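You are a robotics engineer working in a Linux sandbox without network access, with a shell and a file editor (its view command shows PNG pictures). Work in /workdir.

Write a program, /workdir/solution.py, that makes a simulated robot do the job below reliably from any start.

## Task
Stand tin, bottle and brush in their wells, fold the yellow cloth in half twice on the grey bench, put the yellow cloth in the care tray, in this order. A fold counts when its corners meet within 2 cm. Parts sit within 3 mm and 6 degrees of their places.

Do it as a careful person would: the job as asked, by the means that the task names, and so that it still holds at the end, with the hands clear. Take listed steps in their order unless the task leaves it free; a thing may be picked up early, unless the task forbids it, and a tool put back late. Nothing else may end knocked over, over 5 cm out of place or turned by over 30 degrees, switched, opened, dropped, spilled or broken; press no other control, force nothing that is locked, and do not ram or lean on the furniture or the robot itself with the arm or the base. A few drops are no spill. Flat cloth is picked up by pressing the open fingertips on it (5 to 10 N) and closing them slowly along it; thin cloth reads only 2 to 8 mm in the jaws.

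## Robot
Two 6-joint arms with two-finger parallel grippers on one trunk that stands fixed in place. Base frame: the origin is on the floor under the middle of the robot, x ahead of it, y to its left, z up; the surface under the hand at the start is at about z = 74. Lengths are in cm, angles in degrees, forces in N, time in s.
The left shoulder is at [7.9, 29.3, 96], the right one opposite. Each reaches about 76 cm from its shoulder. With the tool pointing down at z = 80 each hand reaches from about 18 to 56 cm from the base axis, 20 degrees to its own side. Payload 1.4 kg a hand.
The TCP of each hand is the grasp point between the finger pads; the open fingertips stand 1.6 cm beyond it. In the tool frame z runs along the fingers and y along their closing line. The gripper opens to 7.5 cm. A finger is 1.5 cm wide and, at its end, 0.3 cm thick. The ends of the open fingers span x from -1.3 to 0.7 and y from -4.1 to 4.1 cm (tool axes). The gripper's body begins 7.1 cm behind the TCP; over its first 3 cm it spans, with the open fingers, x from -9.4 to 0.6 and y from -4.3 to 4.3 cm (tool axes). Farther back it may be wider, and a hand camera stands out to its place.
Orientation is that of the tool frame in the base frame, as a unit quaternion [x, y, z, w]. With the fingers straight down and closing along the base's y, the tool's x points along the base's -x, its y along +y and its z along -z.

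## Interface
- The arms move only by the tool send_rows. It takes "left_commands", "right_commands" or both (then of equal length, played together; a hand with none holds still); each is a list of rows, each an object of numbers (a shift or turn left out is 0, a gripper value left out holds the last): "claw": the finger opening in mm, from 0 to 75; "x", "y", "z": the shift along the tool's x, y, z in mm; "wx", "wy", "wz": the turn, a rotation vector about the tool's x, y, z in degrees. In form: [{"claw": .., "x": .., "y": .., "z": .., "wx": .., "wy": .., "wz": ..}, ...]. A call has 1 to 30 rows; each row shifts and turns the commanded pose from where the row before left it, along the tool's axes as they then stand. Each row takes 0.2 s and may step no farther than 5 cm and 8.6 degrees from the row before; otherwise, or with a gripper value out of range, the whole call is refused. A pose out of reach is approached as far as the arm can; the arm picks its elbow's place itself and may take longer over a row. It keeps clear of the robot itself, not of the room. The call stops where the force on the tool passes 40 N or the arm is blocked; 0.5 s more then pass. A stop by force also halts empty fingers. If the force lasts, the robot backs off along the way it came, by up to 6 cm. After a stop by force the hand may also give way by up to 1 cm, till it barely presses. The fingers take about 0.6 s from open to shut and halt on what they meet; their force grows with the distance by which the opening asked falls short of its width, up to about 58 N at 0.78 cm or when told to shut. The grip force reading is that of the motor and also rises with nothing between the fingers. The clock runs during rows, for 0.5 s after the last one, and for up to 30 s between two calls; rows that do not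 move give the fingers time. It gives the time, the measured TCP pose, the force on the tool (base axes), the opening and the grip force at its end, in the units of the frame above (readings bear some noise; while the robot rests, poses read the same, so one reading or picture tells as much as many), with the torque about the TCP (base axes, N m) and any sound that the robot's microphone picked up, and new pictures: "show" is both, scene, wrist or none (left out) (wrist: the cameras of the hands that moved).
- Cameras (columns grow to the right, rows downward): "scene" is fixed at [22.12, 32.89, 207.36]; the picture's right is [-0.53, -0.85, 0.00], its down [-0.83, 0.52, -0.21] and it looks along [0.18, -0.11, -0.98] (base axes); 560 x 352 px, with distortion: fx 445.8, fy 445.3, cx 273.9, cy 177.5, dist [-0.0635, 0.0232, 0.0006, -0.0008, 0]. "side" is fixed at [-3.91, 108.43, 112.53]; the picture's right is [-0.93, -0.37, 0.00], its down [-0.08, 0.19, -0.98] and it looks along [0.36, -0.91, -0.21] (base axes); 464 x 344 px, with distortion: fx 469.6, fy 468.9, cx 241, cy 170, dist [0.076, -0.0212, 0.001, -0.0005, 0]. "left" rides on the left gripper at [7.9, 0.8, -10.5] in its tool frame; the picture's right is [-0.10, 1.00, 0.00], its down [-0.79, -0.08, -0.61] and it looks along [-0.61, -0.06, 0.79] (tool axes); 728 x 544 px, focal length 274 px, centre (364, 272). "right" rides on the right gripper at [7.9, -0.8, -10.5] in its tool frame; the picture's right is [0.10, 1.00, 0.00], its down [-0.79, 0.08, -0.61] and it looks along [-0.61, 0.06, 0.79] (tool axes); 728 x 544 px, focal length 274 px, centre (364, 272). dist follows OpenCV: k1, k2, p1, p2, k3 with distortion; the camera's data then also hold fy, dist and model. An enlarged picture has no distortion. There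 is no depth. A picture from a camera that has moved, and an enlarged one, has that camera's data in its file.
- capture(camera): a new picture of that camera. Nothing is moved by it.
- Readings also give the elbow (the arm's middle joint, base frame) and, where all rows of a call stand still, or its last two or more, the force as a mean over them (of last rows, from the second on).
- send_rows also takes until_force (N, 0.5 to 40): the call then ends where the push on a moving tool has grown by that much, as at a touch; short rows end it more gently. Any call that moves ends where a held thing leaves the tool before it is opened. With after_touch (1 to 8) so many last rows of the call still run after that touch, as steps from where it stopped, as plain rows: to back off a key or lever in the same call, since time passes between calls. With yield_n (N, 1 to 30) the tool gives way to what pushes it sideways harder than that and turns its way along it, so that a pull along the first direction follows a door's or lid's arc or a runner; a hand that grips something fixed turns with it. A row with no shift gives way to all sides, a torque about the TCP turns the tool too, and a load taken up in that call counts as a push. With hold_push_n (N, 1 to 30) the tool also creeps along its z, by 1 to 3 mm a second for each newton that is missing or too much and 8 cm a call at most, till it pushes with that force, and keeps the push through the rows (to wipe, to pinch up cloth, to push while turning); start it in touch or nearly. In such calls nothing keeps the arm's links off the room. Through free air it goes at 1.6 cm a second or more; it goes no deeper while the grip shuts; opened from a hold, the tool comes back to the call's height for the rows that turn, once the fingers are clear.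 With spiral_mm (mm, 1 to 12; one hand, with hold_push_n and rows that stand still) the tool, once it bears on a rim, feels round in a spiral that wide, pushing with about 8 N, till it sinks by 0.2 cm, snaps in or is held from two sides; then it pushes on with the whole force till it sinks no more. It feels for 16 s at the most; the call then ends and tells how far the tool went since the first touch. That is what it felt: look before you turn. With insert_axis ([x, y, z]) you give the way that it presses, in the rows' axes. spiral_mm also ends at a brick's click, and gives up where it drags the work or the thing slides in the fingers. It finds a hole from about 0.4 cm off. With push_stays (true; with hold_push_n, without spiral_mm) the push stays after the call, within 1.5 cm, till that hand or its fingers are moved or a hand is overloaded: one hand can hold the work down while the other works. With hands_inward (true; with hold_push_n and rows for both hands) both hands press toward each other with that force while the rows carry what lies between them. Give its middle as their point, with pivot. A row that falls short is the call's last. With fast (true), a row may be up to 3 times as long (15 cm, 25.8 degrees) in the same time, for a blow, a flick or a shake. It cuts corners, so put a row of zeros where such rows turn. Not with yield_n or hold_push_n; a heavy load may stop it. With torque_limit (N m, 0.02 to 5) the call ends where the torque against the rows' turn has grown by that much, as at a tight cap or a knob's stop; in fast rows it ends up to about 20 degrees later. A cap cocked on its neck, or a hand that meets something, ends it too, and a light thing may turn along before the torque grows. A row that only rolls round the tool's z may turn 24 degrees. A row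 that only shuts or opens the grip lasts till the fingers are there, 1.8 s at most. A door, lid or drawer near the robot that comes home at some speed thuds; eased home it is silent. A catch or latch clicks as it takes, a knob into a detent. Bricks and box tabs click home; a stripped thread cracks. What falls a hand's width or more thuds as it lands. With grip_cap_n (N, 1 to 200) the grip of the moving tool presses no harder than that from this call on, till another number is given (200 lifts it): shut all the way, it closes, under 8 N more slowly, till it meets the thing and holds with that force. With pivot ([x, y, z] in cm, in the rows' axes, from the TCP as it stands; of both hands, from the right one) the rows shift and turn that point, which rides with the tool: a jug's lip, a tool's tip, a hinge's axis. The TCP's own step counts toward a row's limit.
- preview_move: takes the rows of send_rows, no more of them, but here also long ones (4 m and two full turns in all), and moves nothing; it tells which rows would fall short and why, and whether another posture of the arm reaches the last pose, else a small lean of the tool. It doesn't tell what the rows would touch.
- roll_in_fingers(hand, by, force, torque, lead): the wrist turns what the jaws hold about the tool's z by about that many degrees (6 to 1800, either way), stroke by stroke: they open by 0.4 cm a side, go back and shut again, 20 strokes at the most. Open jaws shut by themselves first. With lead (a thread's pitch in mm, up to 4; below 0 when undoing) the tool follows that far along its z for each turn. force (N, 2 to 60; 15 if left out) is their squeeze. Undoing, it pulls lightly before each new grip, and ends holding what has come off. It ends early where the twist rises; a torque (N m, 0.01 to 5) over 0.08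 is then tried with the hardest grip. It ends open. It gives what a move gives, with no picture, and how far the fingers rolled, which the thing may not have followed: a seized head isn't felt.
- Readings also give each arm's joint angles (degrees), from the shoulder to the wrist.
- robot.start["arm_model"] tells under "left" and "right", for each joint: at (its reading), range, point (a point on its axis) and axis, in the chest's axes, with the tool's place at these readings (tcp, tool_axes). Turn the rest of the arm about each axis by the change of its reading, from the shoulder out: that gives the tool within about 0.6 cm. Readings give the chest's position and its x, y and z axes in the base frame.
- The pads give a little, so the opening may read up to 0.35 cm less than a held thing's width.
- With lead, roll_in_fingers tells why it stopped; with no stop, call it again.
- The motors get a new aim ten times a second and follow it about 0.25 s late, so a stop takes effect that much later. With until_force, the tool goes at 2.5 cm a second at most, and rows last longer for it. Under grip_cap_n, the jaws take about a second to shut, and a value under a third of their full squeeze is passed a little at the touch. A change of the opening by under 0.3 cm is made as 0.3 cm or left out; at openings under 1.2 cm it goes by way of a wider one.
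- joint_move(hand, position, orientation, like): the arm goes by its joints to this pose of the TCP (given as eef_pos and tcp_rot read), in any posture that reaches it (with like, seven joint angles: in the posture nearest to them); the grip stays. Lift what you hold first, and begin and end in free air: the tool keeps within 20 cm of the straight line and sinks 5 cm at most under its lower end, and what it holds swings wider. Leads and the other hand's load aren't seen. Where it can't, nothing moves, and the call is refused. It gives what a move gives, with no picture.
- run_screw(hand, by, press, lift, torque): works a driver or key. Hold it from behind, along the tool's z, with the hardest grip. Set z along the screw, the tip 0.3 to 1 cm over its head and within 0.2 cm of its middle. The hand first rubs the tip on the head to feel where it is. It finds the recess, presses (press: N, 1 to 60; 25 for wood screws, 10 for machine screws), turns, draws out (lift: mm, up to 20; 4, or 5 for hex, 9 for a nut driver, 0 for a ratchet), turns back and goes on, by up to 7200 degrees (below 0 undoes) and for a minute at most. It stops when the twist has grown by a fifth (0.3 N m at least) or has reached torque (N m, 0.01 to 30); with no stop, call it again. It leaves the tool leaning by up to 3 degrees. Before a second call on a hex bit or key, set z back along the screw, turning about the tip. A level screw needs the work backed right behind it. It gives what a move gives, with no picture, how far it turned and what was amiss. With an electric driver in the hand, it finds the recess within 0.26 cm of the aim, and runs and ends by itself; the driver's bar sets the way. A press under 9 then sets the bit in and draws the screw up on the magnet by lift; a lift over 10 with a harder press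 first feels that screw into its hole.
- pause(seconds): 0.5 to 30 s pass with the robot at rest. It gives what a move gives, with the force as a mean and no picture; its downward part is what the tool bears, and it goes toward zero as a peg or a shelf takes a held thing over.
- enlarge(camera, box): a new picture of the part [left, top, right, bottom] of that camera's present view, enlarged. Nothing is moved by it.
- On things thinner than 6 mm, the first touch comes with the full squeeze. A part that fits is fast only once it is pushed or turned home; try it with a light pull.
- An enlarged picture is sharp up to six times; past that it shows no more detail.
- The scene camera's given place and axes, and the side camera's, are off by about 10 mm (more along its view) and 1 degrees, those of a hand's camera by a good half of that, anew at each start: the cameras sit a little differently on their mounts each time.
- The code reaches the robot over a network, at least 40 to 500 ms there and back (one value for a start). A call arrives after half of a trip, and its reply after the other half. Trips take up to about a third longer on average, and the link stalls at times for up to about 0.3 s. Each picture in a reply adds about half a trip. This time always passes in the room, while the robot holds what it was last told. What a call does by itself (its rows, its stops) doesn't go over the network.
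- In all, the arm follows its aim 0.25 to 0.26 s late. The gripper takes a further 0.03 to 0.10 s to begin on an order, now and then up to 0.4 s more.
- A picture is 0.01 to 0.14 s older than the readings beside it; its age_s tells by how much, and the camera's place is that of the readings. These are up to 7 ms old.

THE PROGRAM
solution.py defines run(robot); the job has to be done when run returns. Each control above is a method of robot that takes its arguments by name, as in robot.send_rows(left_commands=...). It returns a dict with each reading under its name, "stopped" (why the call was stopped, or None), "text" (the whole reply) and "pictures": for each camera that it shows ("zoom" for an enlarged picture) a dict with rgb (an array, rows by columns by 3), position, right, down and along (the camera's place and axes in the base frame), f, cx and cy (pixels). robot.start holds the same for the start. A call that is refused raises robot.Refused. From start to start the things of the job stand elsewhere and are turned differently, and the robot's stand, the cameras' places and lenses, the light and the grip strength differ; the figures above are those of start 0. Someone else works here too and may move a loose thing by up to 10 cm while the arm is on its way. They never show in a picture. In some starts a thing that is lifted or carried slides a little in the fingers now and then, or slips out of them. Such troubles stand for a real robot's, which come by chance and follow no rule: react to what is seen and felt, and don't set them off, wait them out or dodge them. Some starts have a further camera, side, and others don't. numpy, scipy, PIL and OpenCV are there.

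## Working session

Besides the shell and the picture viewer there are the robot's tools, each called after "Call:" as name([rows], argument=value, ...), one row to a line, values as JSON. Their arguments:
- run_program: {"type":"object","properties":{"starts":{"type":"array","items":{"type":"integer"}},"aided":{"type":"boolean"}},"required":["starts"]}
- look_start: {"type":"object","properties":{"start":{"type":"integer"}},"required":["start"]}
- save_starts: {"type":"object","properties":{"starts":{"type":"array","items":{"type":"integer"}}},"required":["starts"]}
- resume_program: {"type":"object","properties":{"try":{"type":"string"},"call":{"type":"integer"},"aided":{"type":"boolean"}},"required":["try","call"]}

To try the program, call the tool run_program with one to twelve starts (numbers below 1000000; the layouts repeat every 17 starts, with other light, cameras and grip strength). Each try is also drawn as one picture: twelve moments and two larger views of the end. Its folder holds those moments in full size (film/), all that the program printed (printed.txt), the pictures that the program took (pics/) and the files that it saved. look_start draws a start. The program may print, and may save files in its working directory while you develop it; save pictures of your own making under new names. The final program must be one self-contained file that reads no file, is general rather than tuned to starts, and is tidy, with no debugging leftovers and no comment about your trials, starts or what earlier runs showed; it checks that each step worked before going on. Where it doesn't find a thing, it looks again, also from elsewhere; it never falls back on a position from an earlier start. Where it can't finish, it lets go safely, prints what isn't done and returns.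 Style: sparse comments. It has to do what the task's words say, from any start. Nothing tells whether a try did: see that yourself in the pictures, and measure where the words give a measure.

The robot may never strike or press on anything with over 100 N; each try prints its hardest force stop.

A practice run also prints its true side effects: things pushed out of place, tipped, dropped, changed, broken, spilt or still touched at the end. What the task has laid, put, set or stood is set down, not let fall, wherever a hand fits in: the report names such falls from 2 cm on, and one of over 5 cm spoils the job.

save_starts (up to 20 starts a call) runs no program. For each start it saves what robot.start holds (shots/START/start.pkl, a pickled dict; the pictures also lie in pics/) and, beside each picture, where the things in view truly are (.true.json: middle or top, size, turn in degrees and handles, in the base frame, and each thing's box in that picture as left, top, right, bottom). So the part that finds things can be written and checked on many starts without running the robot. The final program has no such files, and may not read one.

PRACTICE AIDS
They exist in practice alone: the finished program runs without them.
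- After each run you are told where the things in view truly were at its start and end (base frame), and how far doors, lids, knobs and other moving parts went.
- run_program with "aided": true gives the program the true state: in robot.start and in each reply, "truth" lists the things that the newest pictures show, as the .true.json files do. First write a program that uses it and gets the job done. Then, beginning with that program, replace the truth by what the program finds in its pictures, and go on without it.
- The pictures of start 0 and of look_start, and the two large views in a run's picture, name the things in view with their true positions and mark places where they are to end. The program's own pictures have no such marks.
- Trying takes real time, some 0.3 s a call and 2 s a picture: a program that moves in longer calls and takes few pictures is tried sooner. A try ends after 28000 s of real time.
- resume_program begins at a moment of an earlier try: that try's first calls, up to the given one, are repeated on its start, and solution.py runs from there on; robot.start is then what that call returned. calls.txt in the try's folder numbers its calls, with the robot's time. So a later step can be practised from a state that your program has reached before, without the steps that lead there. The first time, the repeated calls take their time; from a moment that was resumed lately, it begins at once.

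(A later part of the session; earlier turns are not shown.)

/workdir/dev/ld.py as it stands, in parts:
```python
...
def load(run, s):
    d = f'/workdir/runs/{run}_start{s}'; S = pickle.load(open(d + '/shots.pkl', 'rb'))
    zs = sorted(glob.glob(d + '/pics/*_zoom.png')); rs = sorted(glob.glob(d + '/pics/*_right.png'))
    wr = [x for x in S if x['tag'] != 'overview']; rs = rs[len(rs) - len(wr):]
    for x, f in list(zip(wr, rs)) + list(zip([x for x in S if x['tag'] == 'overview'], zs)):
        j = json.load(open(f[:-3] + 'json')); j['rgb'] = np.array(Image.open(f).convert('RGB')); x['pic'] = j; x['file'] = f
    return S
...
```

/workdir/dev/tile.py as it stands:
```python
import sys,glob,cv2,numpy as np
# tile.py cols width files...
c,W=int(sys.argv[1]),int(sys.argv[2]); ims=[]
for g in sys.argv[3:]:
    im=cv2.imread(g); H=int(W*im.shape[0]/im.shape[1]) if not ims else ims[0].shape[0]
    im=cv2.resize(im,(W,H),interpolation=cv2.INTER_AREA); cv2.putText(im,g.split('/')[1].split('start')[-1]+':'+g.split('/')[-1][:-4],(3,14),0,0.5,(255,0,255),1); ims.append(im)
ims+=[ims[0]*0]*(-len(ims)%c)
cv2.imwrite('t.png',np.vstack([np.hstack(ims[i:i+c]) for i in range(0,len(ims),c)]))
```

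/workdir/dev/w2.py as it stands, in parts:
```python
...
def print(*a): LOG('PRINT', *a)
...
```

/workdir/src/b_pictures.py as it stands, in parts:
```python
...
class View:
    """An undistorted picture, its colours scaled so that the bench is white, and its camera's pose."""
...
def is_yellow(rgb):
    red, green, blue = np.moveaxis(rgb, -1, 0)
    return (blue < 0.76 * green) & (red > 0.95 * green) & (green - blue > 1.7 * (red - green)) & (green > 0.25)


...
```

View /workdir/t.png

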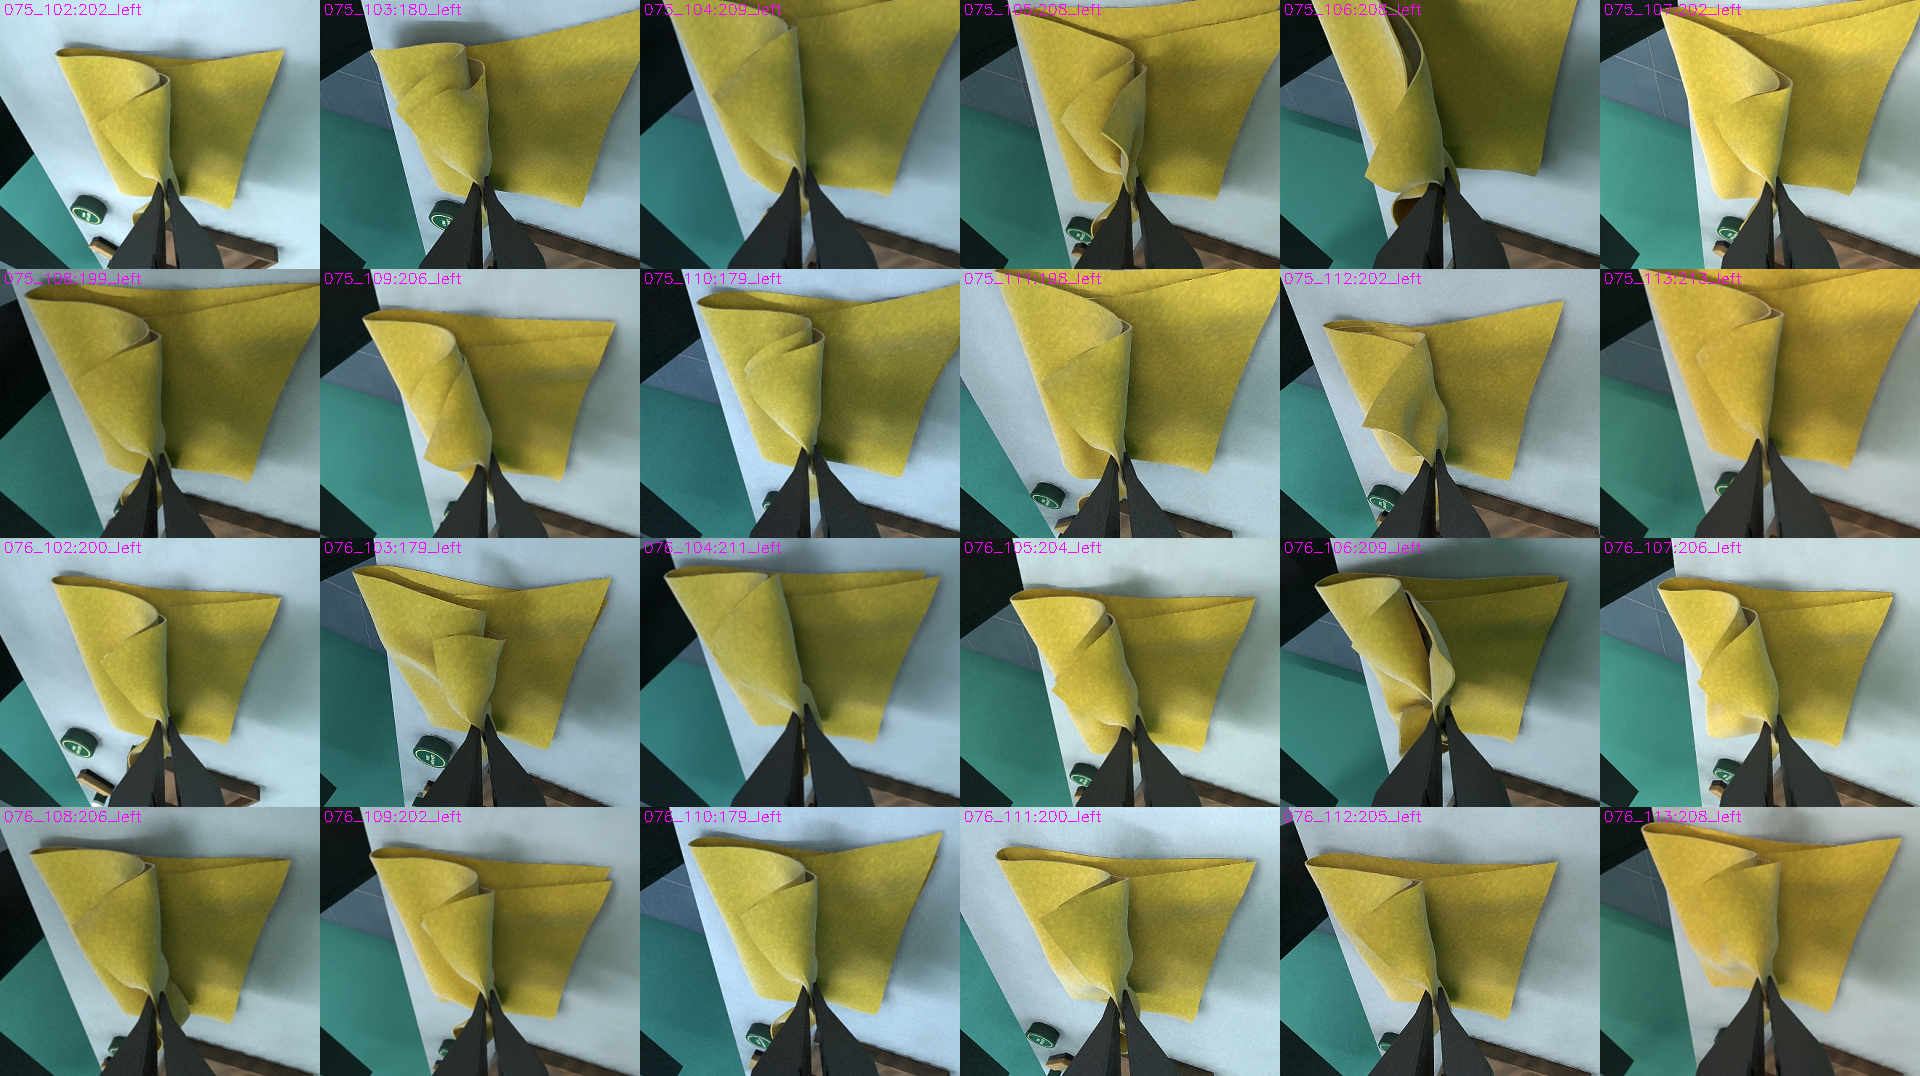

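```bash
cd /workdir; cat src/h_cloth.py; sed -n 1,161p src/b_pictures.py
```

```text
# ---------------------------------------------------------------- seeing the cloth and the bench

def outlines(view, mask, blocked, z):
    """The outlines of a mask's patches on a level, largest first, without their blocked parts."""
    mask = cv2.morphologyEx((mask & (view.hidden == 0)).astype(np.uint8), cv2.MORPH_OPEN, np.ones((3, 3), np.uint8))
    contours = cv2.findContours(mask, cv2.RETR_EXTERNAL, cv2.CHAIN_APPROX_NONE)[0]
    blocked = np.pad((view.hidden | blocked)[1:-1, 1:-1], 1, constant_values=1)
    blocked = cv2.dilate(blocked, np.ones((5, 5), np.uint8))
    patches = []
    for contour in sorted(contours, key=cv2.contourArea, reverse=True)[:5]:
        pixels = contour[blocked[contour[:, 0, 1], contour[:, 0, 0]] == 0, 0]
        points = view.on_level(pixels, z)
        points = points[(apply(inverse(view.pose), points)[:, 2] > 0) & (np.abs(points[:, :2] - (45, 15)) < 55).all(1)]
        if len(points) > 30:
            points[:, 2] = BENCH
            patches.append(points[np.unique(np.rint(points / 0.15), axis=0, return_index=True)[1]])
    return patches


def cloth_patches(view, height=0.15):
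    return outlines(view, is_yellow(view.rgb), False, BENCH + height)


def cloth_outline(view, height=0.15):
    return (cloth_patches(view, height) + [np.zeros((0, 3))])[0]


def fit_side(outline, start, end, width):
    """The straight part of an outline near a line, as a point and a direction, or None."""
    middle, along = (start + end) / 2, unit(end - start)
    across = np.cross(UP, along)
    run, off = (outline - middle) @ along, (outline - middle) @ across
    near = (np.abs(run) < norm(end - start) / 2) & (np.abs(off) < width)
    run, off = run[near], off[near]
    if len(run) < 12:
        return None
    slopes, offsets = np.mgrid[-0.3:0.31:0.02, -width:width:0.1].reshape(2, -1)
    votes = np.maximum(1 - ((off - slopes[:, None] * run - offsets[:, None]) / 0.35) ** 2, 0).sum(1)
    best = (votes * (1 - np.abs(slopes))).argmax()
    close = np.abs(off - slopes[best] * run - offsets[best]) < 0.4
    if close.sum() < 12 or np.ptp(run[close]) < 2:
        return None
    slope, offset = np.polyfit(run[close], off[close], 1)
    return middle + offset * across, unit(along + slope * across)


def crossing(first, second):
    (point, along), (other, way) = first, second
    return point + along * np.cross(other - point, way)[2] / np.cross(along, way)[2]


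def bench_edge(view, start, end, width):
    """The bench's edge near a line, as a point and a direction, or None."""
    cloth = cv2.dilate(is_yellow(view.rgb).astype(np.uint8), np.ones((7, 7), np.uint8))
    patches = outlines(view, (view.rgb.min(-1) > 0.52) | (cloth > 0), cloth, BENCH)
    return fit_side(patches[0], start, end, width) if patches else None


def cloth_corner(view, guess, outward, radius, height=0.15):
    """The cloth's outermost corner near a guess, or None."""
    outline = cloth_outline(view, height)
    near = outline[np.linalg.norm(outline - guess, axis=1) < radius]
    if len(near) < 15:
        return None
    corner = near[(near @ outward).argmax()]
    around = outline[np.linalg.norm(outline - corner, axis=1) < 2.5] - corner
    aside = around @ np.cross(UP, outward)
    return corner if aside.min() < -1 and aside.max() > 1 and (around @ outward).max() < 0.2 else None


class Sheet:
    """A four-sided outline. Its corners are near left, near right, far right and far left, seen along a bearing."""

    def __init__(self, outline, ahead=0.0):
        box = cv2.boxPoints(cv2.minAreaRect(outline[:, :2].astype(np.float32))).astype(float)
        order = np.argsort([(bearing(corner - box.mean(0)) - 90 - ahead) % 360 for corner in box])
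        box = np.c_[box, np.full(4, BENCH)][order]
        lines = list(zip(box, np.roll(box, -1, 0)))
        fits = [fit_side(outline, start, end, 2.0) for start, end in lines]
        sides, self.whole = [fit or (start, unit(end - start)) for fit, (start, end) in zip(fits, lines)], all(fits)
        self.corners = a, b, c, d = np.array([crossing(sides[k - 1], sides[k]) for k in range(4)])
        self.middle, self.outline = self.corners.mean(0), outline
        self.length, self.width = norm(b + c - a - d) / 2, norm(c + d - a - b) / 2
        self.right = unit(b + c - a - d)
        self.far = np.cross(UP, self.right)

    def measures(self, length, width, within):
        return self.whole and abs(self.length - length) < within and abs(self.width - width) < within
# ---------------------------------------------------------------- pictures

class View:
    """An undistorted picture, its colours scaled so that the bench is white, and its camera's pose."""

    def __init__(self, picture, pose):
        rgb = cv2.GaussianBlur(np.asarray(picture["rgb"], np.float32), (0, 0), 0.8)
        self.rgb = rgb / self.white(rgb)
        self.focal, self.centre = picture["f"], np.array([picture["cx"], picture["cy"]])
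        self.size = np.array(rgb.shape[1::-1])
        self.pose = pose
        self.hidden = np.zeros(rgb.shape[:2], np.uint8)

    @staticmethod
    def white(rgb):
        pixels = rgb[::4, ::4].reshape(-1, 3)
        pale = pixels[pixels.min(1) > 0.68 * pixels.max(1)]
        if len(pale) < 50:
            return np.float32(np.percentile(pixels, 90))
        level = pale.mean(1)
        return np.median(pale[level >= 0.7 * np.percentile(level, 97)], 0)

    def pixels(self, points, pose=None):
        """Where points lie in the picture; with a pose they are given in that frame."""
        to_camera = inverse(self.pose) if pose is None else inverse(self.pose) @ pose
        local = apply(to_camera, points)
        return local[..., :2] / np.maximum(local[..., 2:], 0.5) * self.focal + self.centre

    def on_level(self, pixels, z):
        pixels = np.asarray(pixels, float)
        rays = np.concatenate([(pixels - self.centre) / self.focal, np.ones(pixels.shape[:-1] + (1,))], -1)
        rays = rays @ self.pose[:3, :3].T
        return self.pose[:3, 3] + rays * (z - self.pose[2, 3]) / rays[..., 2:]

    def shows(self, pixels):
        inside = ((pixels > 1) & (pixels < self.size - 2)).all(-1)
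        index = np.clip(np.rint(pixels), 0, self.size - 1).astype(int)
        return inside & (self.hidden[index[..., 1], index[..., 0]] == 0)

    def colours(self, pixels):
        where = [pixels[..., 1], pixels[..., 0]]
        return np.stack([map_coordinates(self.rgb[..., k], where, order=1, mode="nearest") for k in range(3)], -1)

    def hide(self, points, pose):
        corners = np.clip(self.pixels(points, pose), -4000, 4000).astype(np.int32)
        cv2.fillConvexPoly(self.hidden, cv2.convexHull(corners), 1)


class Plan:
    """A view redrawn as seen from above; rows run along x and columns along y."""

    def __init__(self, view, low, high, z=BENCH, cell=0.2):
        self.low, self.cell = np.array(low, float), cell
        x, y = np.meshgrid(np.arange(low[0], high[0], cell), np.arange(low[1], high[1], cell), indexing="ij")
        self.places = np.stack([x, y], -1)
        pixels = view.pixels(np.stack([x, y, np.full_like(x, z)], -1))
        self.rgb, self.seen = view.colours(pixels), view.shows(pixels)

    def place(self, row, column):
        return self.low + self.cell * np.stack([row, column], -1)


def is_brown(rgb):
    red, green, blue = np.moveaxis(rgb, -1, 0)
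    return (red > 1.17 * green) & (blue > 0.62 * green) & (green < 0.75)


def is_green(rgb):
    red, green, _ = np.moveaxis(rgb, -1, 0)
    return (green > 1.2 * red) & (green < 0.8)


def is_yellow(rgb):
    red, green, blue = np.moveaxis(rgb, -1, 0)
    return (blue < 0.76 * green) & (red > 0.95 * green) & (green - blue > 1.7 * (red - green)) & (green > 0.25)


def edges(points, along, outward, contrast):
    """Rows of edge points: place, direction, outward side, and how the colour rises outward."""
    parts = np.broadcast_arrays(*(np.asarray(a, float) for a in (points, along, outward, contrast)))
    return np.concatenate(parts, -1)


def find_edges(view, pose, model, reach):
    """Looks across each model edge for the nearest strong step in colour."""
    points, along, outward, contrast = np.split(model, 4, axis=1)
    pixels = view.pixels(points, pose)
    normal = unit(view.pixels(points + 0.01 * along, pose) - pixels)[:, ::-1] * [1, -1]
    normal *= np.sign(((view.pixels(points + 0.01 * outward, pose) - pixels) * normal).sum(1))[:, None]
    steps = np.arange(-reach - 0.5, reach + 0.6, 0.5)
    line = pixels[:, None] + normal[:, None] * steps[None, :, None]
    slope = np.gradient(view.colours(line), axis=1) * 2
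    signed = np.einsum("nsc,nc->ns", slope, contrast)
    strength = np.where(contrast.any(1)[:, None], signed, np.linalg.norm(slope, axis=2) / 2)
    peak = (strength[:, 1:-1] >= strength[:, :-2]) & (strength[:, 1:-1] >= strength[:, 2:])
    merit = np.where(peak & view.shows(line)[:, 1:-1], strength[:, 1:-1], 0) / (1 + (steps[1:-1] / reach) ** 2)
    rows, best = np.arange(len(points)), merit.argmax(1) + 1
    before, top, after = (strength[rows, best + k] for k in (-1, 0, 1))
    offset = steps[best] + np.clip(0.25 * (before - after) / np.minimum(before - 2 * top + after, -1e-9), -0.5, 0.5)
    seen = view.shows(pixels)
    return pixels + normal * offset[:, None], normal, seen & (merit.max(1) > 0) & (top > 0.015), seen


class Fit:
    """A model's pose, refined until its edges lie on those of the picture."""

    def __init__(self, view, guess, model_from, doubt, reaches, pivot=np.zeros(3)):
        """model_from(eye) gives the edges seen from that place in the model's frame. doubt is the
        guess's uncertainty, as a turn about the pivot and a shift, both in the model's frame."""
        change, prior = np.zeros(6), np.diag(1 / np.asarray(doubt, float) ** 2)
        for reach in reaches:
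            pose = guess @ about(pivot, change)
            model = model_from(apply(inverse(pose), view.pose[:3, 3]))
            found, normal, usable, seen = find_edges(view, pose, model, reach)
            points, found, normal = model[usable, :3], found[usable], normal[usable]

            def misses(values):
                return ((view.pixels(points, guess @ about(pivot, values)) - found) * normal).sum(1)

            for scale in (reach / 2, reach / 3, reach / 4, reach / 5):
                miss = misses(change)
                slopes = np.array([(misses(change + 1e-3 * axis) - miss) / 1e-3 for axis in np.eye(6)]).T
                weight = 1 / (1 + (miss / scale) ** 2) ** 2 / max(scale, 1.0) ** 2
                self.information = slopes.T @ (slopes * weight[:, None])
                change = change - np.linalg.solve(self.information + prior, slopes.T @ (miss * weight) + prior @ change)
        self.pose = guess @ about(pivot, change)
        self.hits = int((np.abs(misses(change)) < 0.35 * reaches[-1]).sum())
        self.share = self.hits / max(int(seen.sum()), 1)


def circle(radius, count, middle=(0, 0)):
    normals = heading(np.arange(count) * 360 / count).T
    return normals * radius + middle, normals


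def rectangle(half, spacing, middle=(0, 0)):
    points, normals = [], []
    for axis in (0, 1):
        run = np.linspace(-1, 1, int(2 * half[1 - axis] / spacing) + 2)[1:-1] * half[1 - axis]
        for sign in (-1, 1):
            normal = sign * np.eye(2)[axis]
            points.append(normal * half[axis] + run[:, None] * np.eye(2)[1 - axis] + middle)
            normals.append(np.tile(normal, (len(run), 1)))
    return np.concatenate(points), np.concatenate(normals)


def level_edges(shape, z, contrast):
    points, normals = shape
    zero = np.zeros(len(points))
    return edges(np.c_[points, zero + z], np.c_[-normals[:, 1], normals[:, 0], zero], np.c_[normals, zero], contrast)


def faces(shape, eye):
    return ((eye[:2] - shape[0]) * shape[1]).sum(1) > 0


def wall_outline(shape, foot, top, eye, contrast):
    """An upright wall's outline: its foot where it faces the eye, else its top."""
    return level_edges(shape, np.where(faces(shape, eye), foot, top), contrast)
```

```bash
cd /workdir; cat dev/z1.py; cat src/e_rig.py; cat runs/077_start126/pics/356_left.json
```

```text
import sys,re,glob,json,pickle,zlib,base64
import numpy as np
from PIL import Image
src=''.join(open(f).read() for f in sorted(glob.glob('src/*.py'))); exec(src)
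np.set_printoptions(precision=1,suppress=True,linewidth=200)
def state(d,name):
    s=pickle.loads(zlib.decompress(base64.b64decode(open(d+'/'+name+'.state').read())))
    arms=[Arm.__new__(Arm),Arm.__new__(Arm)]
    for a,v in zip(arms,s['arms']): a.__dict__.update(v)
    return arms,s
def view_of(f,arm,opening):
    p=json.load(open(f[:-4]+'.json')); p['rgb']=np.array(Image.open(f).convert('RGB'))
    arm.read=stated_pose(p)@inverse(arm.mount); arm.opening=opening
    v=View(p,arm.pose@arm.camera_on_tool)
    for b in hand_blocks(opening): v.hide(b,arm.pose)
    return v
def shots(d,tag):
    n=0; hit=[]
    for l in open(d+'/dbg.txt'):
        if re.match(r'  #\d+ (capture|enlarge)',l): n+=1
        if l.startswith(tag): hit.append(n)
    return [f for f in sorted(glob.glob(d+'/pics/*.png')) if not f.split('/')[-1].startswith('000')],hit
if __name__=='__main__':
  for d in sorted(glob.glob('runs/075_start*')):
    (L,R),s=state(d,'strip'); fs,hit=shots(d,'TAKE_END'); h=hit[-1]
    _,ts=shots(d,'TURN_STRIP')
    k=ts[0]
    v=view_of(fs[k],L,0.0); sh=Sheet(cloth_outline(v,0.4),12)
    c=sh.corners
    print(d[-3:],'len %.1f wid %.1f far-end %.1f near-end %.1f dir %.0f'%(sh.length,sh.width,norm(c[2]-c[3]),norm(c[0]-c[1]),bearing(sh.far)),fs[k][-12:], 'edge dir %.0f'%(bearing(c[3]-c[2])-90), c[3][:2],c[2][:2])
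    for f in fs[h:h+2]:
        v=view_of(f,L,0.4); o=cloth_outline(v); way=sh.far; across=-sh.right
        tip=tip_of(L.pose)
        ahead=o[(o-tip)@way>2]
        r=ahead[(ahead@unit(way-across)).argmax()]
        r2=cloth_corner(v,r,unit(way-across),3)
        l=ahead[(ahead@unit(way+across)).argmax()]
        l2=cloth_corner(v,l,unit(way+across),3)
        side=fit_side(o,r+1*across,r+14*across,3.5)
        e=side[1]; w=np.cross(e,UP)
        print('     ',r2 is not None,l2 is not None,r[:2],l[:2],'edge %.0f'%(bearing(e)-90),'l-r: along e %.1f, off line %.1f; r off line %.1f'%((l-r)@e,(l-side[0])@w,(r-side[0])@w),'dir lr %.0f'%(bearing(l-r)-90))
# ---------------------------------------------------------------- moving and looking

OUT_OF_REACH, LOST_HOLD = "out of reach", "left the tool"


class Rig:
    """The robot, moved along paths of true poses."""

    def __init__(self, robot):
        self.robot = robot
        self.arms = self.left, self.right = Arm("left", robot.start), Arm("right", robot.start)
        self.tray = self.overhead = None
        self.parts = make_parts()

    def note(self, reply):
        for arm in self.arms:
            arm.update(reply)

    def play(self, aims, openings=None, **options):
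        """Sends the arms through their aims and openings, row by row. Returns why it stopped, or None."""
        for first in range(0, len(next(iter(aims.values()))), 30):
            commands = {}
            for arm, poses in aims.items():
                rows = [arm.row_to(pose) for pose in poses[first:first + 30]]
                for row, opening in zip(rows, (openings or {}).get(arm, [])[first:]):
                    row["claw"] = round(min(10 * float(opening), 75.0), 2)
                commands[arm.name + "_commands"] = rows
            reply = self.robot.send_rows(**commands, **options)
            self.note(reply)
            stopped = reply["stopped"] or (OUT_OF_REACH if OUT_OF_REACH in reply["text"] else None)
            if stopped:
                for arm in aims:
                    arm.restart(arm.read)
                return stopped
        return None

    def move(self, paths, step=3.0, rest=3, opening=None, tries=3, **options):
        """Moves the arms in step along straight lines through their lists of poses, going on after a harmless stop."""
        rows = {arm: [arm.as_true(arm.goal, arm.errors)] for arm in paths}
        for poses in zip(*paths.values()):
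            changes = [inverse(rows[arm][-1]) @ pose for arm, pose in zip(paths, poses)]
            count = max(max(norm(c[:3, 3]) / step, norm(turn_vector(c[:3, :3])) / 6.5) for c in changes)
            for arm, pose in zip(paths, poses):
                rows[arm] += [between(rows[arm][-1], pose, share) for share in np.linspace(0, 1, int(count) + 2)[1:]]
        passed = 0
        for _ in range(tries):
            rows = {arm: poses[passed + 1:] or poses[-1:] for arm, poses in rows.items()}
            aims = {arm: [arm.aim_for(pose) for pose in poses + poses[-1:] * rest] for arm, poses in rows.items()}
            stopped = self.play(aims, None if opening is None else dict.fromkeys(paths, [opening]), **options)
            if not stopped or not (OUT_OF_REACH in stopped or LOST_HOLD in stopped):
                break
            passed = 1 + np.argmin(sum(np.linalg.norm(np.array(poses)[:, :3, 3] - arm.pose[:3, 3], axis=1)
                                       for arm, poses in rows.items()))
        return stopped

    def settle(self, arms, near=0.15, level=0.35, tries=4):
        """Brings the tools to their goals, to so many cm and degrees."""
        for _ in range(tries):
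            off = [arm for arm in arms if (np.array(arm.miss()) > (near, level)).any()]
            if not off or self.play({arm: [arm.corrected_aim()] * 3 for arm in off}):
                break

    def grip(self, arms, openings, **options):
        """Sets the fingers to these openings, one after the other."""
        return self.play({arm: [arm.aim] * len(openings) for arm in arms}, {arm: openings for arm in arms}, **options)

    def jump(self, arm, pose):
        """Goes through free air by the joints, which also makes the robot's aim known."""
        read = arm.as_read(pose)
        swing, lift, bend, pitch, yaw, roll = arm.angles(read)
        like = [-arm.side * swing, lift, 0.0, bend, pitch, 90 + arm.side * yaw, arm.side * roll]
        try:
            self.note(self.robot.joint_move(hand=arm.name, position=read[:3, 3].tolist(), like=[float(a) for a in like],
                                            orientation=Rotation.from_matrix(read[:3, :3]).as_quat().tolist()))
        except self.robot.Refused:
            self.move({arm: arm.arc_to(pose)}, step=4.0)
            return
        arm.restart(read)
        self.play({arm: [read] * 2})

    def look(self, arm):
        view = View(self.robot.capture(camera=arm.name)["pictures"][arm.name], arm.pose @ arm.camera_on_tool)
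        for block in hand_blocks(arm.opening):
            view.hide(block, arm.pose)
        return view

    def overview(self, middle, half):
        """An enlarged view, from the scene camera, of the bench around a place."""
        picture, pose = self.overhead
        whole = View(picture, pose)
        around = whole.pixels(middle + half * np.c_[heading(np.arange(0, 360, 30)).T, np.zeros(12)])
        box = np.r_[np.clip(around.min(0), 0, whole.size - 20), np.clip(around.max(0), 20, whole.size)]
        return View(self.robot.enlarge(camera="scene", box=[int(v) for v in box])["pictures"]["zoom"], pose)

    def sight_tray(self, arm, view):
        """Calibrates the arm on the tray in this view, and corrects the view's pose."""
        eye = apply(inverse(self.tray), view.pose[:3, 3])
        doubt = np.array([4.0, 4.0, 4.0, 2.5, 2.5, 1.2]) / (1 + len(arm.sightings[:5]))
        guess = self.tray if len(arm.sightings) > 4 else align_tray(view, self.tray, eye, doubt)
        fit = Fit(view, guess, tray_edges, [2, 2, 2, 1, 1, 1], (12, 8, 5, 3, 3), eye)
        if fit.hits < 120 or fit.share < 0.45:
            return False
        view.pose = self.tray @ inverse(fit.pose) @ view.pose
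        arm.add_sighting(arm.read, view.pose, fit, self.tray, eye)
        return True


def within_reach(arm, place, yaw, lean, roll=0.0):
    """The pose nearest to this one that the arm reaches, by leaning more or else staying short."""
    inward = unit(np.r_[arm.foot[:2] - place[:2], 0])
    for short in np.arange(0, 40, 2.0):
        for extra in np.arange(0, max(36 - lean, 1), 5.0):
            pose = frame(pointing(yaw, lean + extra) @ turn([roll, 0, 0]), place + short * inward)
            if arm.reaches(pose):
                return pose
    raise Unfinished("no pose within the %s arm's reach" % arm.name)


def carried(arm, rotation, point):
    """The pose with the fingertips at this point that leans least from this rotation to be in reach."""
    axis = np.r_[heading(arm.toward(point) + 90), 0]
    for margin in (1.0, 0.2):
        for lean in sorted(np.arange(-20, 51, 2.5), key=lambda lean: abs(lean - 0.1)):
            pose = tip_pose(point, turn(-lean * axis) @ rotation)
            if arm.reaches(pose, margin):
                return pose
    raise Unfinished("a place is out of the %s arm's reach" % arm.name)


def park(rig, arm):
    swing = 70 if arm is rig.left else -35
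    pose = frame(pointing(swing, 10), np.r_[arm.foot[:2] + 23 * heading(swing), BENCH + 22])
    if norm(arm.pose[:3, 3] - pose[:3, 3]) > 4:
        rig.jump(arm, pose)


def locate_tray(rig):
    for attempt in range(3):
        picture = rig.robot.capture(camera="scene")["pictures"]["scene"]
        matrix = np.array([[picture["f"], 0, picture["cx"]], [0, picture.get("fy", picture["f"]), picture["cy"]], [0, 0, 1]])
        square = np.array([matrix[0], [0, picture["f"], picture["cy"]], matrix[2]])
        straight = cv2.undistort(np.asarray(picture["rgb"]), matrix, np.array(picture.get("dist", np.zeros(5))), None, square)
        view = View(dict(picture, rgb=straight), stated_pose(picture))
        fit = Fit(view, search_tray(view), tray_edges, [1, 1, 3, 1, 1, 1], (5, 4, 3, 2, 2))
        if fit.share > 0.3:
            rig.tray = flat(*fit.pose[:2, 3], bearing(fit.pose[:3, 0]))
            rig.overhead = picture, rig.tray @ inverse(fit.pose) @ view.pose
            return
        for arm in rig.arms:
            park(rig, arm)
    raise Unfinished("the tray was not found")


def find_tray_again(rig):
    for arm in rig.arms:
        park(rig, arm)
    view = rig.overview(rig.tray[:3, 3], 35)
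    fit = Fit(view, search_tray(view), rim_edges, [0.3, 0.3, 3, 1, 1, 0.2], (9, 6, 4, 3, 3))
    if fit.share < 0.4:
        raise Unfinished("the tray was not found")
    rig.tray = flat(*fit.pose[:2, 3], bearing(fit.pose[:3, 0]))


def tray_in(rig, view, model=tray_edges):
    """The tray's pose as a hand's camera sees it from close by, or None."""
    eye = apply(inverse(rig.tray), view.pose[:3, 3])

    def best_from(guess):
        starts = [guess @ flat(*step * axis, 0, 0) for axis in np.eye(2) for step in (-1.2, -0.6, 0.6, 1.2)] + [guess]
        return max((Fit(view, start, model, [0.7, 0.7, 1, 0.5, 0.5, 0.3], (12, 8, 5, 3, 3), eye) for start in starts),
                   key=lambda fit: fit.hits)

    fit = best_from(rig.tray)
    if fit.share < 0.75:
        guess = align_tray(view, rig.tray, np.zeros(3), np.array([0.2, 0.2, 4, 2, 2, 0.1]))
        fit = max(fit, best_from(guess), key=lambda fit: fit.hits)
    if fit.hits < 40 or fit.share < 0.55:
        return None
    if norm((fit.pose - rig.tray)[:2, 3]) > 0.9:
        rig.tray = flat(*fit.pose[:2, 3], bearing(fit.pose[:3, 0]))
    return fit.pose


# Poses for calibration: the tool's place from the tray's middle, its yaw, lean and roll.
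SURVEY = {
    "right": [(-8, -5, 20, 10, 25, 0), (-5, -12, 15, 65, 15, 8), (4, -6, 15, 5, 25, -8), (-6, 4, 15, -35, 20, 0),
              (-12, -8, 14, 15, 35, 0), (0, -6, 14, -10, 0, 0), (-4, -6, 17, 40, 30, -6), (-8, -2, 15, -15, 20, 8)],
    "left": [(-6, 8, 20, -55, 30, 0), (-12, 10, 14, -30, 35, 8), (2, 12, 14, -100, 25, -8), (-14, -2, 15, 0, 25, 0),
             (-2, 22, 12, -85, 30, 0), (-12, 16, 11, -10, 5, 0), (-6, 10, 16, -70, 30, 6), (-10, 6, 14, -20, 25, -6)],
}


def survey(rig, arm):
    """Calibrates an arm from pictures of the tray and of its own fingers."""
    park(rig, rig.left if arm is rig.right else rig.right)
    brightest = None
    for attempt in range(2):
        for x, y, height, yaw, lean, roll in SURVEY[arm.name]:
            rig.jump(arm, within_reach(arm, rig.tray[:3, 3] + [x, y, height], yaw, lean, roll))
            view = rig.look(arm)
            rig.sight_tray(arm, view)
            brightest = view.rgb if brightest is None else np.maximum(brightest, view.rgb)
            if len(arm.sightings) == 6:
                break
        if len(arm.sightings) >= 4:
            break
        find_tray_again(rig)
    else:
        raise Unfinished("the %s arm could not be calibrated" % arm.name)
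    view.rgb, view.hidden = brightest, np.zeros_like(view.hidden)
    arm.fit_fingers(view, arm.opening)


{"position": [37.01, 17.47, 88.81], "right": [0.9926, 0.1204, 0.0177], "down": [0.0644, -0.6424, 0.7636], "along": [0.1033, -0.7568, -0.6454], "f": 274.0, "cx": 364.0, "cy": 272.0, "age_s": 0.042}
```

```bash
cd /workdir; cat > dev/m1.py <<'E'
import sys,glob,json,cv2,numpy as np
from PIL import Image
src=''.join(open(f).read() for f in sorted(glob.glob('src/*.py'))); exec(src)
ims=[]
for f in sys.argv[1:]:
    p=json.load(open(f[:-4]+'.json')); p['rgb']=np.array(Image.open(f).convert('RGB'))
    v=View(p,np.eye(4)); m=is_yellow(v.rgb)
    im=np.clip(v.rgb*200,0,255).astype(np.uint8)[...,::-1].copy()
    cs=cv2.findContours(cv2.morphologyEx(m.astype(np.uint8),cv2.MORPH_OPEN,np.ones((3,3),np.uint8)),cv2.RETR_LIST,cv2.CHAIN_APPROX_NONE)[0]
    cv2.drawContours(im,cs,-1,(0,0,255),1)
    im=im[:400,100:]; im=cv2.resize(im,(480,306)); cv2.putText(im,f.split('/')[1][:3]+'_'+f.split('/')[1].split('start')[-1]+':'+f.split('/')[-1][:-4],(3,14),0,0.5,(255,0,255),1); ims.append(im)
c=4; ims+=[ims[0]*0]*(-len(ims)%c)
cv2.imwrite('t.png',np.vstack([np.hstack(ims[i:i+c]) for i in range(0,len(ims),c)]))
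E
F=""; for s in 125 126 127 130; do F="$F $(ls runs/077_start$s/pics/*_left.png | tail -5 | head -4)"; done; python3 dev/m1.py $F
```

```text
(no output)
```

View /workdir/t.png

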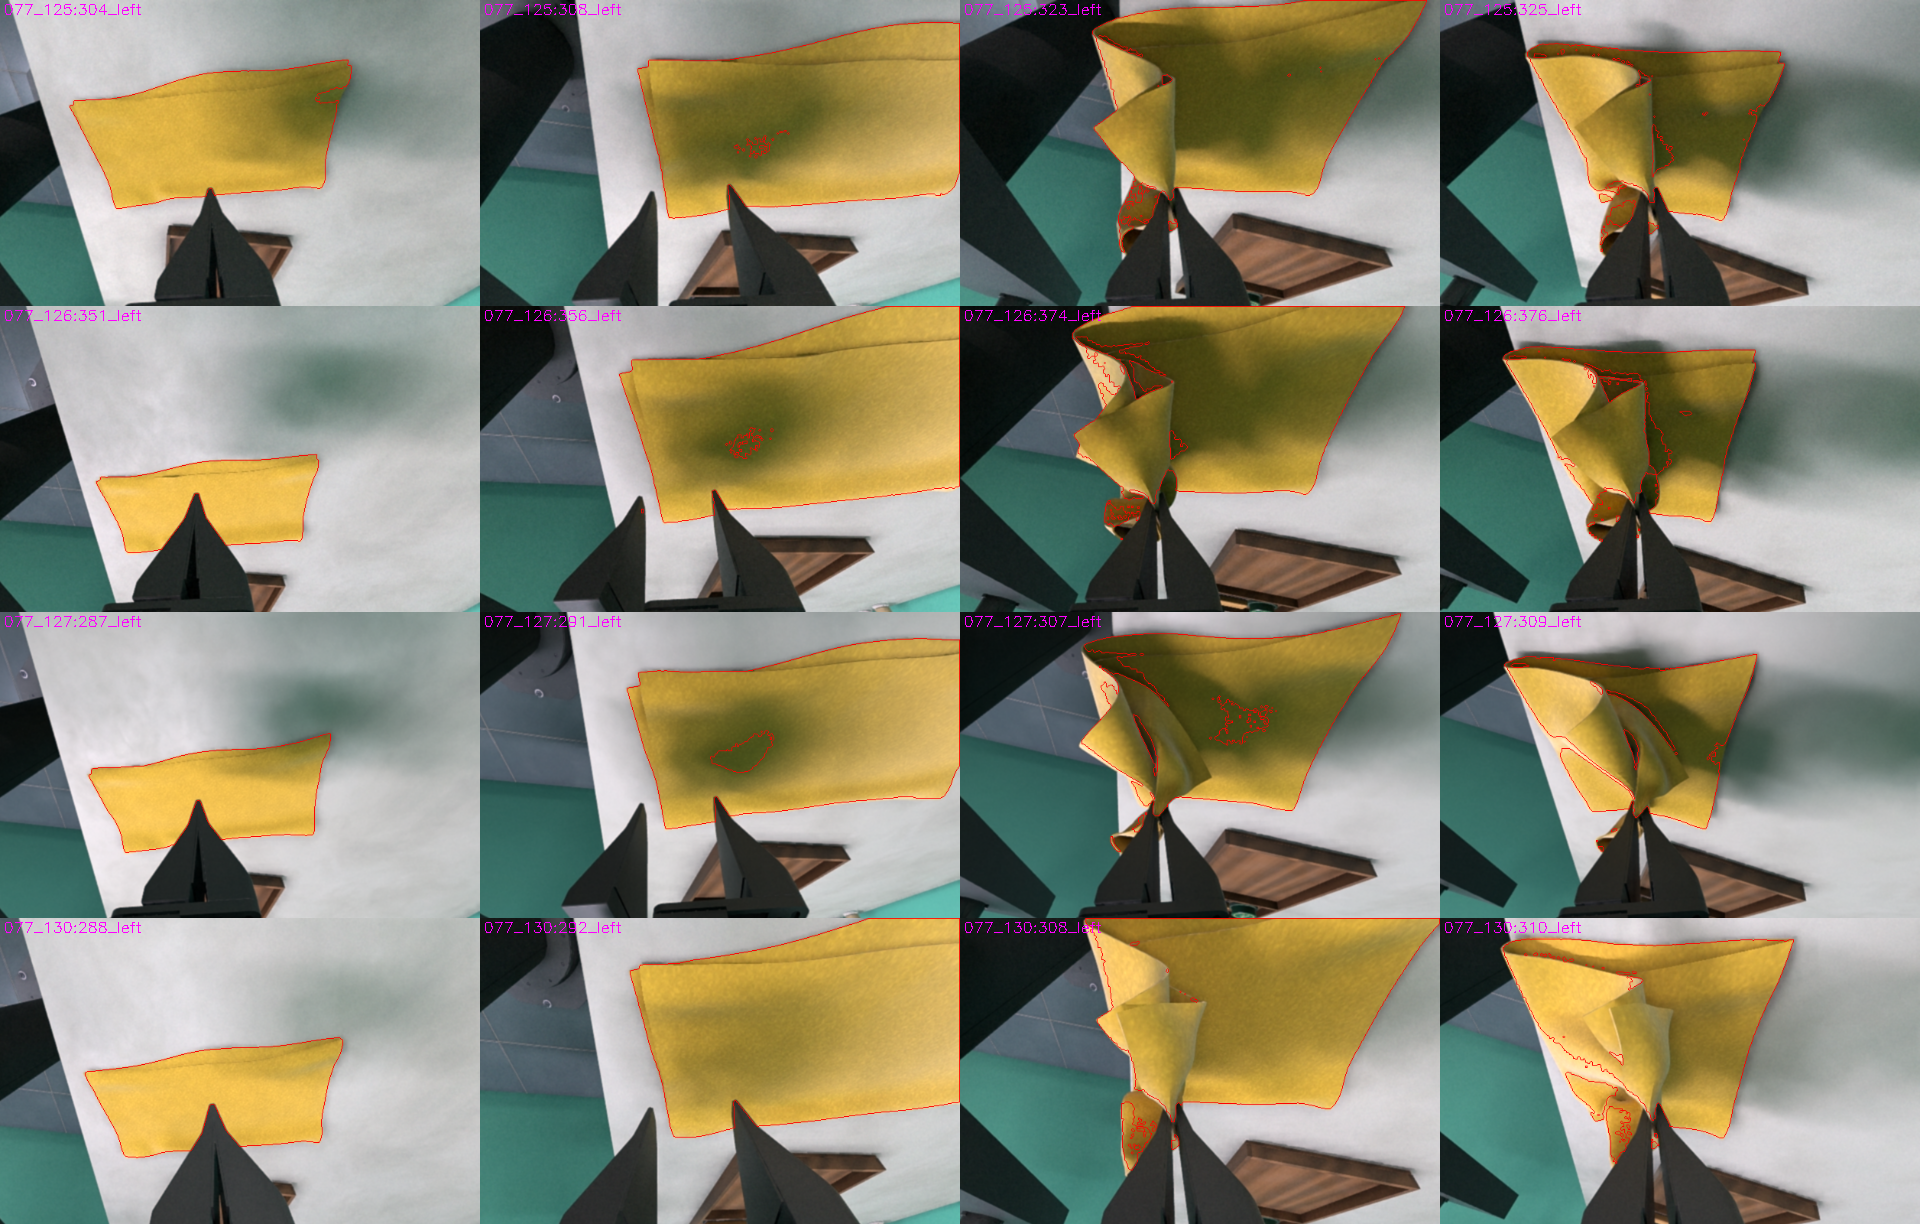

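```bash
cd /workdir; cat > dev/st.py <<'E'
import re,glob,sys,numpy as np
np.set_printoptions(precision=2,suppress=True,linewidth=200)
rows=[]
for d in sorted(glob.glob('runs/%s_start*'%sys.argv[1])):
    r={}
    for l in open(d+'/dbg.txt'):
        m=re.match(r"(FOLD_OVER|FOLD_AGAIN|TURN_STACK|TAKE_TIP|IS_IN_TRAY) .*'LT', (\[.*?\]), 'RT', (\[.*?\]), 'RB', (\[.*?\]).*dir (-?\d+)",l)
        if m: r[m[1]]=np.array([eval(m[k]) for k in (2,3,4)]); r[m[1]+'d']=int(m[5])
    f=lambda a:((a[1]+a[2])/2-a[0]/2)[:2]
    v=[f(r[k]) for k in ('FOLD_OVER','FOLD_AGAIN','TURN_STACK','TAKE_TIP','IS_IN_TRAY')]
    rows.append(v); print(d[-3:],*v,[r[k+'d'] for k in ('FOLD_AGAIN','TURN_STACK','TAKE_TIP','IS_IN_TRAY')])
a=np.array(rows); print('mean',*a.mean(0)); print('sd',*a.std(0)); dd=np.diff(a,axis=1); print('dmean',*dd.mean(0)); print('dsd',*dd.std(0))
E
python3 dev/st.py 076; python3 dev/tile.py 6 320 $(for s in 120 121 122 123 124 125 126 127 128 129 130 131; do ls runs/077_start$s/pics/*_right.png | tail -2; done)
```

```text
102 [0.2  0.35] [0.1 0.4] [0.05 0.4 ] [0.05 0.3 ] [-1.2  -0.15] [20, 83, 62, 73]
103 [1.  0.3] [1.  0.3] [0.9 0.5] [0.9 0.4] [ 0.6  -0.75] [29, 85, 87, 101]
104 [-1.65  1.75] [-1.7  1.8] [-1.85  1.8 ] [-1.95  1.5 ] [-2.05  0.8 ] [8, 79, 81, 79]
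105 [0.8 0.6] [0.75 0.55] [0.75 0.6 ] [0.75 0.  ] [ 0.05 -0.9 ] [23, 85, 85, 100]
106 [0.6  0.75] [0.6 0.8] [0.55 0.85] [0.45 0.7 ] [-0.1   0.15] [22, 84, 80, 88]
107 [0.65 0.85] [0.65 0.85] [0.65 0.9 ] [0.55 0.8 ] [-0.15  0.35] [23, 86, 86, 89]
108 [0.8 0.5] [0.75 0.55] [0.65 0.65] [0.6 0.6] [0.45 0.2 ] [16, 85, 85, 96]
109 [-0.85  1.1 ] [-0.7  1.2] [-0.8   1.15] [-1.    0.65] [-1.  -0.4] [17, 82, 91, 97]
110 [-0.7  1.2] [-0.7   1.15] [-0.75  1.25] [-0.8   1.05] [-0.95  0.65] [19, 84, 72, 77]
111 [-1.05  1.7 ] [-1.    1.65] [-1.15  1.7 ] [-1.25  1.8 ] [-1.4  1.3] [17, 78, 80, 87]
112 [-1.85  1.55] [-1.9  1.5] [-1.9  1.6] [-1.85  1.2 ] [-1.7   0.25] [12, 83, 82, 82]
113 [-0.45  1.4 ] [-0.35  1.5 ] [-0.35  1.6 ] [-0.6   1.25] [-1.1  0.6] [18, 83, 80, 82]
mean [-0.21  1.  ] [-0.21  1.02] [-0.27  1.08] [-0.35  0.85] [-0.71  0.18]
sd [0.97 0.5 ] [0.96 0.49] [0.97 0.48] [0.98 0.5 ] [0.82 0.62]
dmean [-0.    0.02] [-0.06  0.06] [-0.08 -0.23] [-0.37 -0.68]
dsd [0.07 0.06] [0.05 0.06] [0.08 0.2 ] [0.37 0.26]
```

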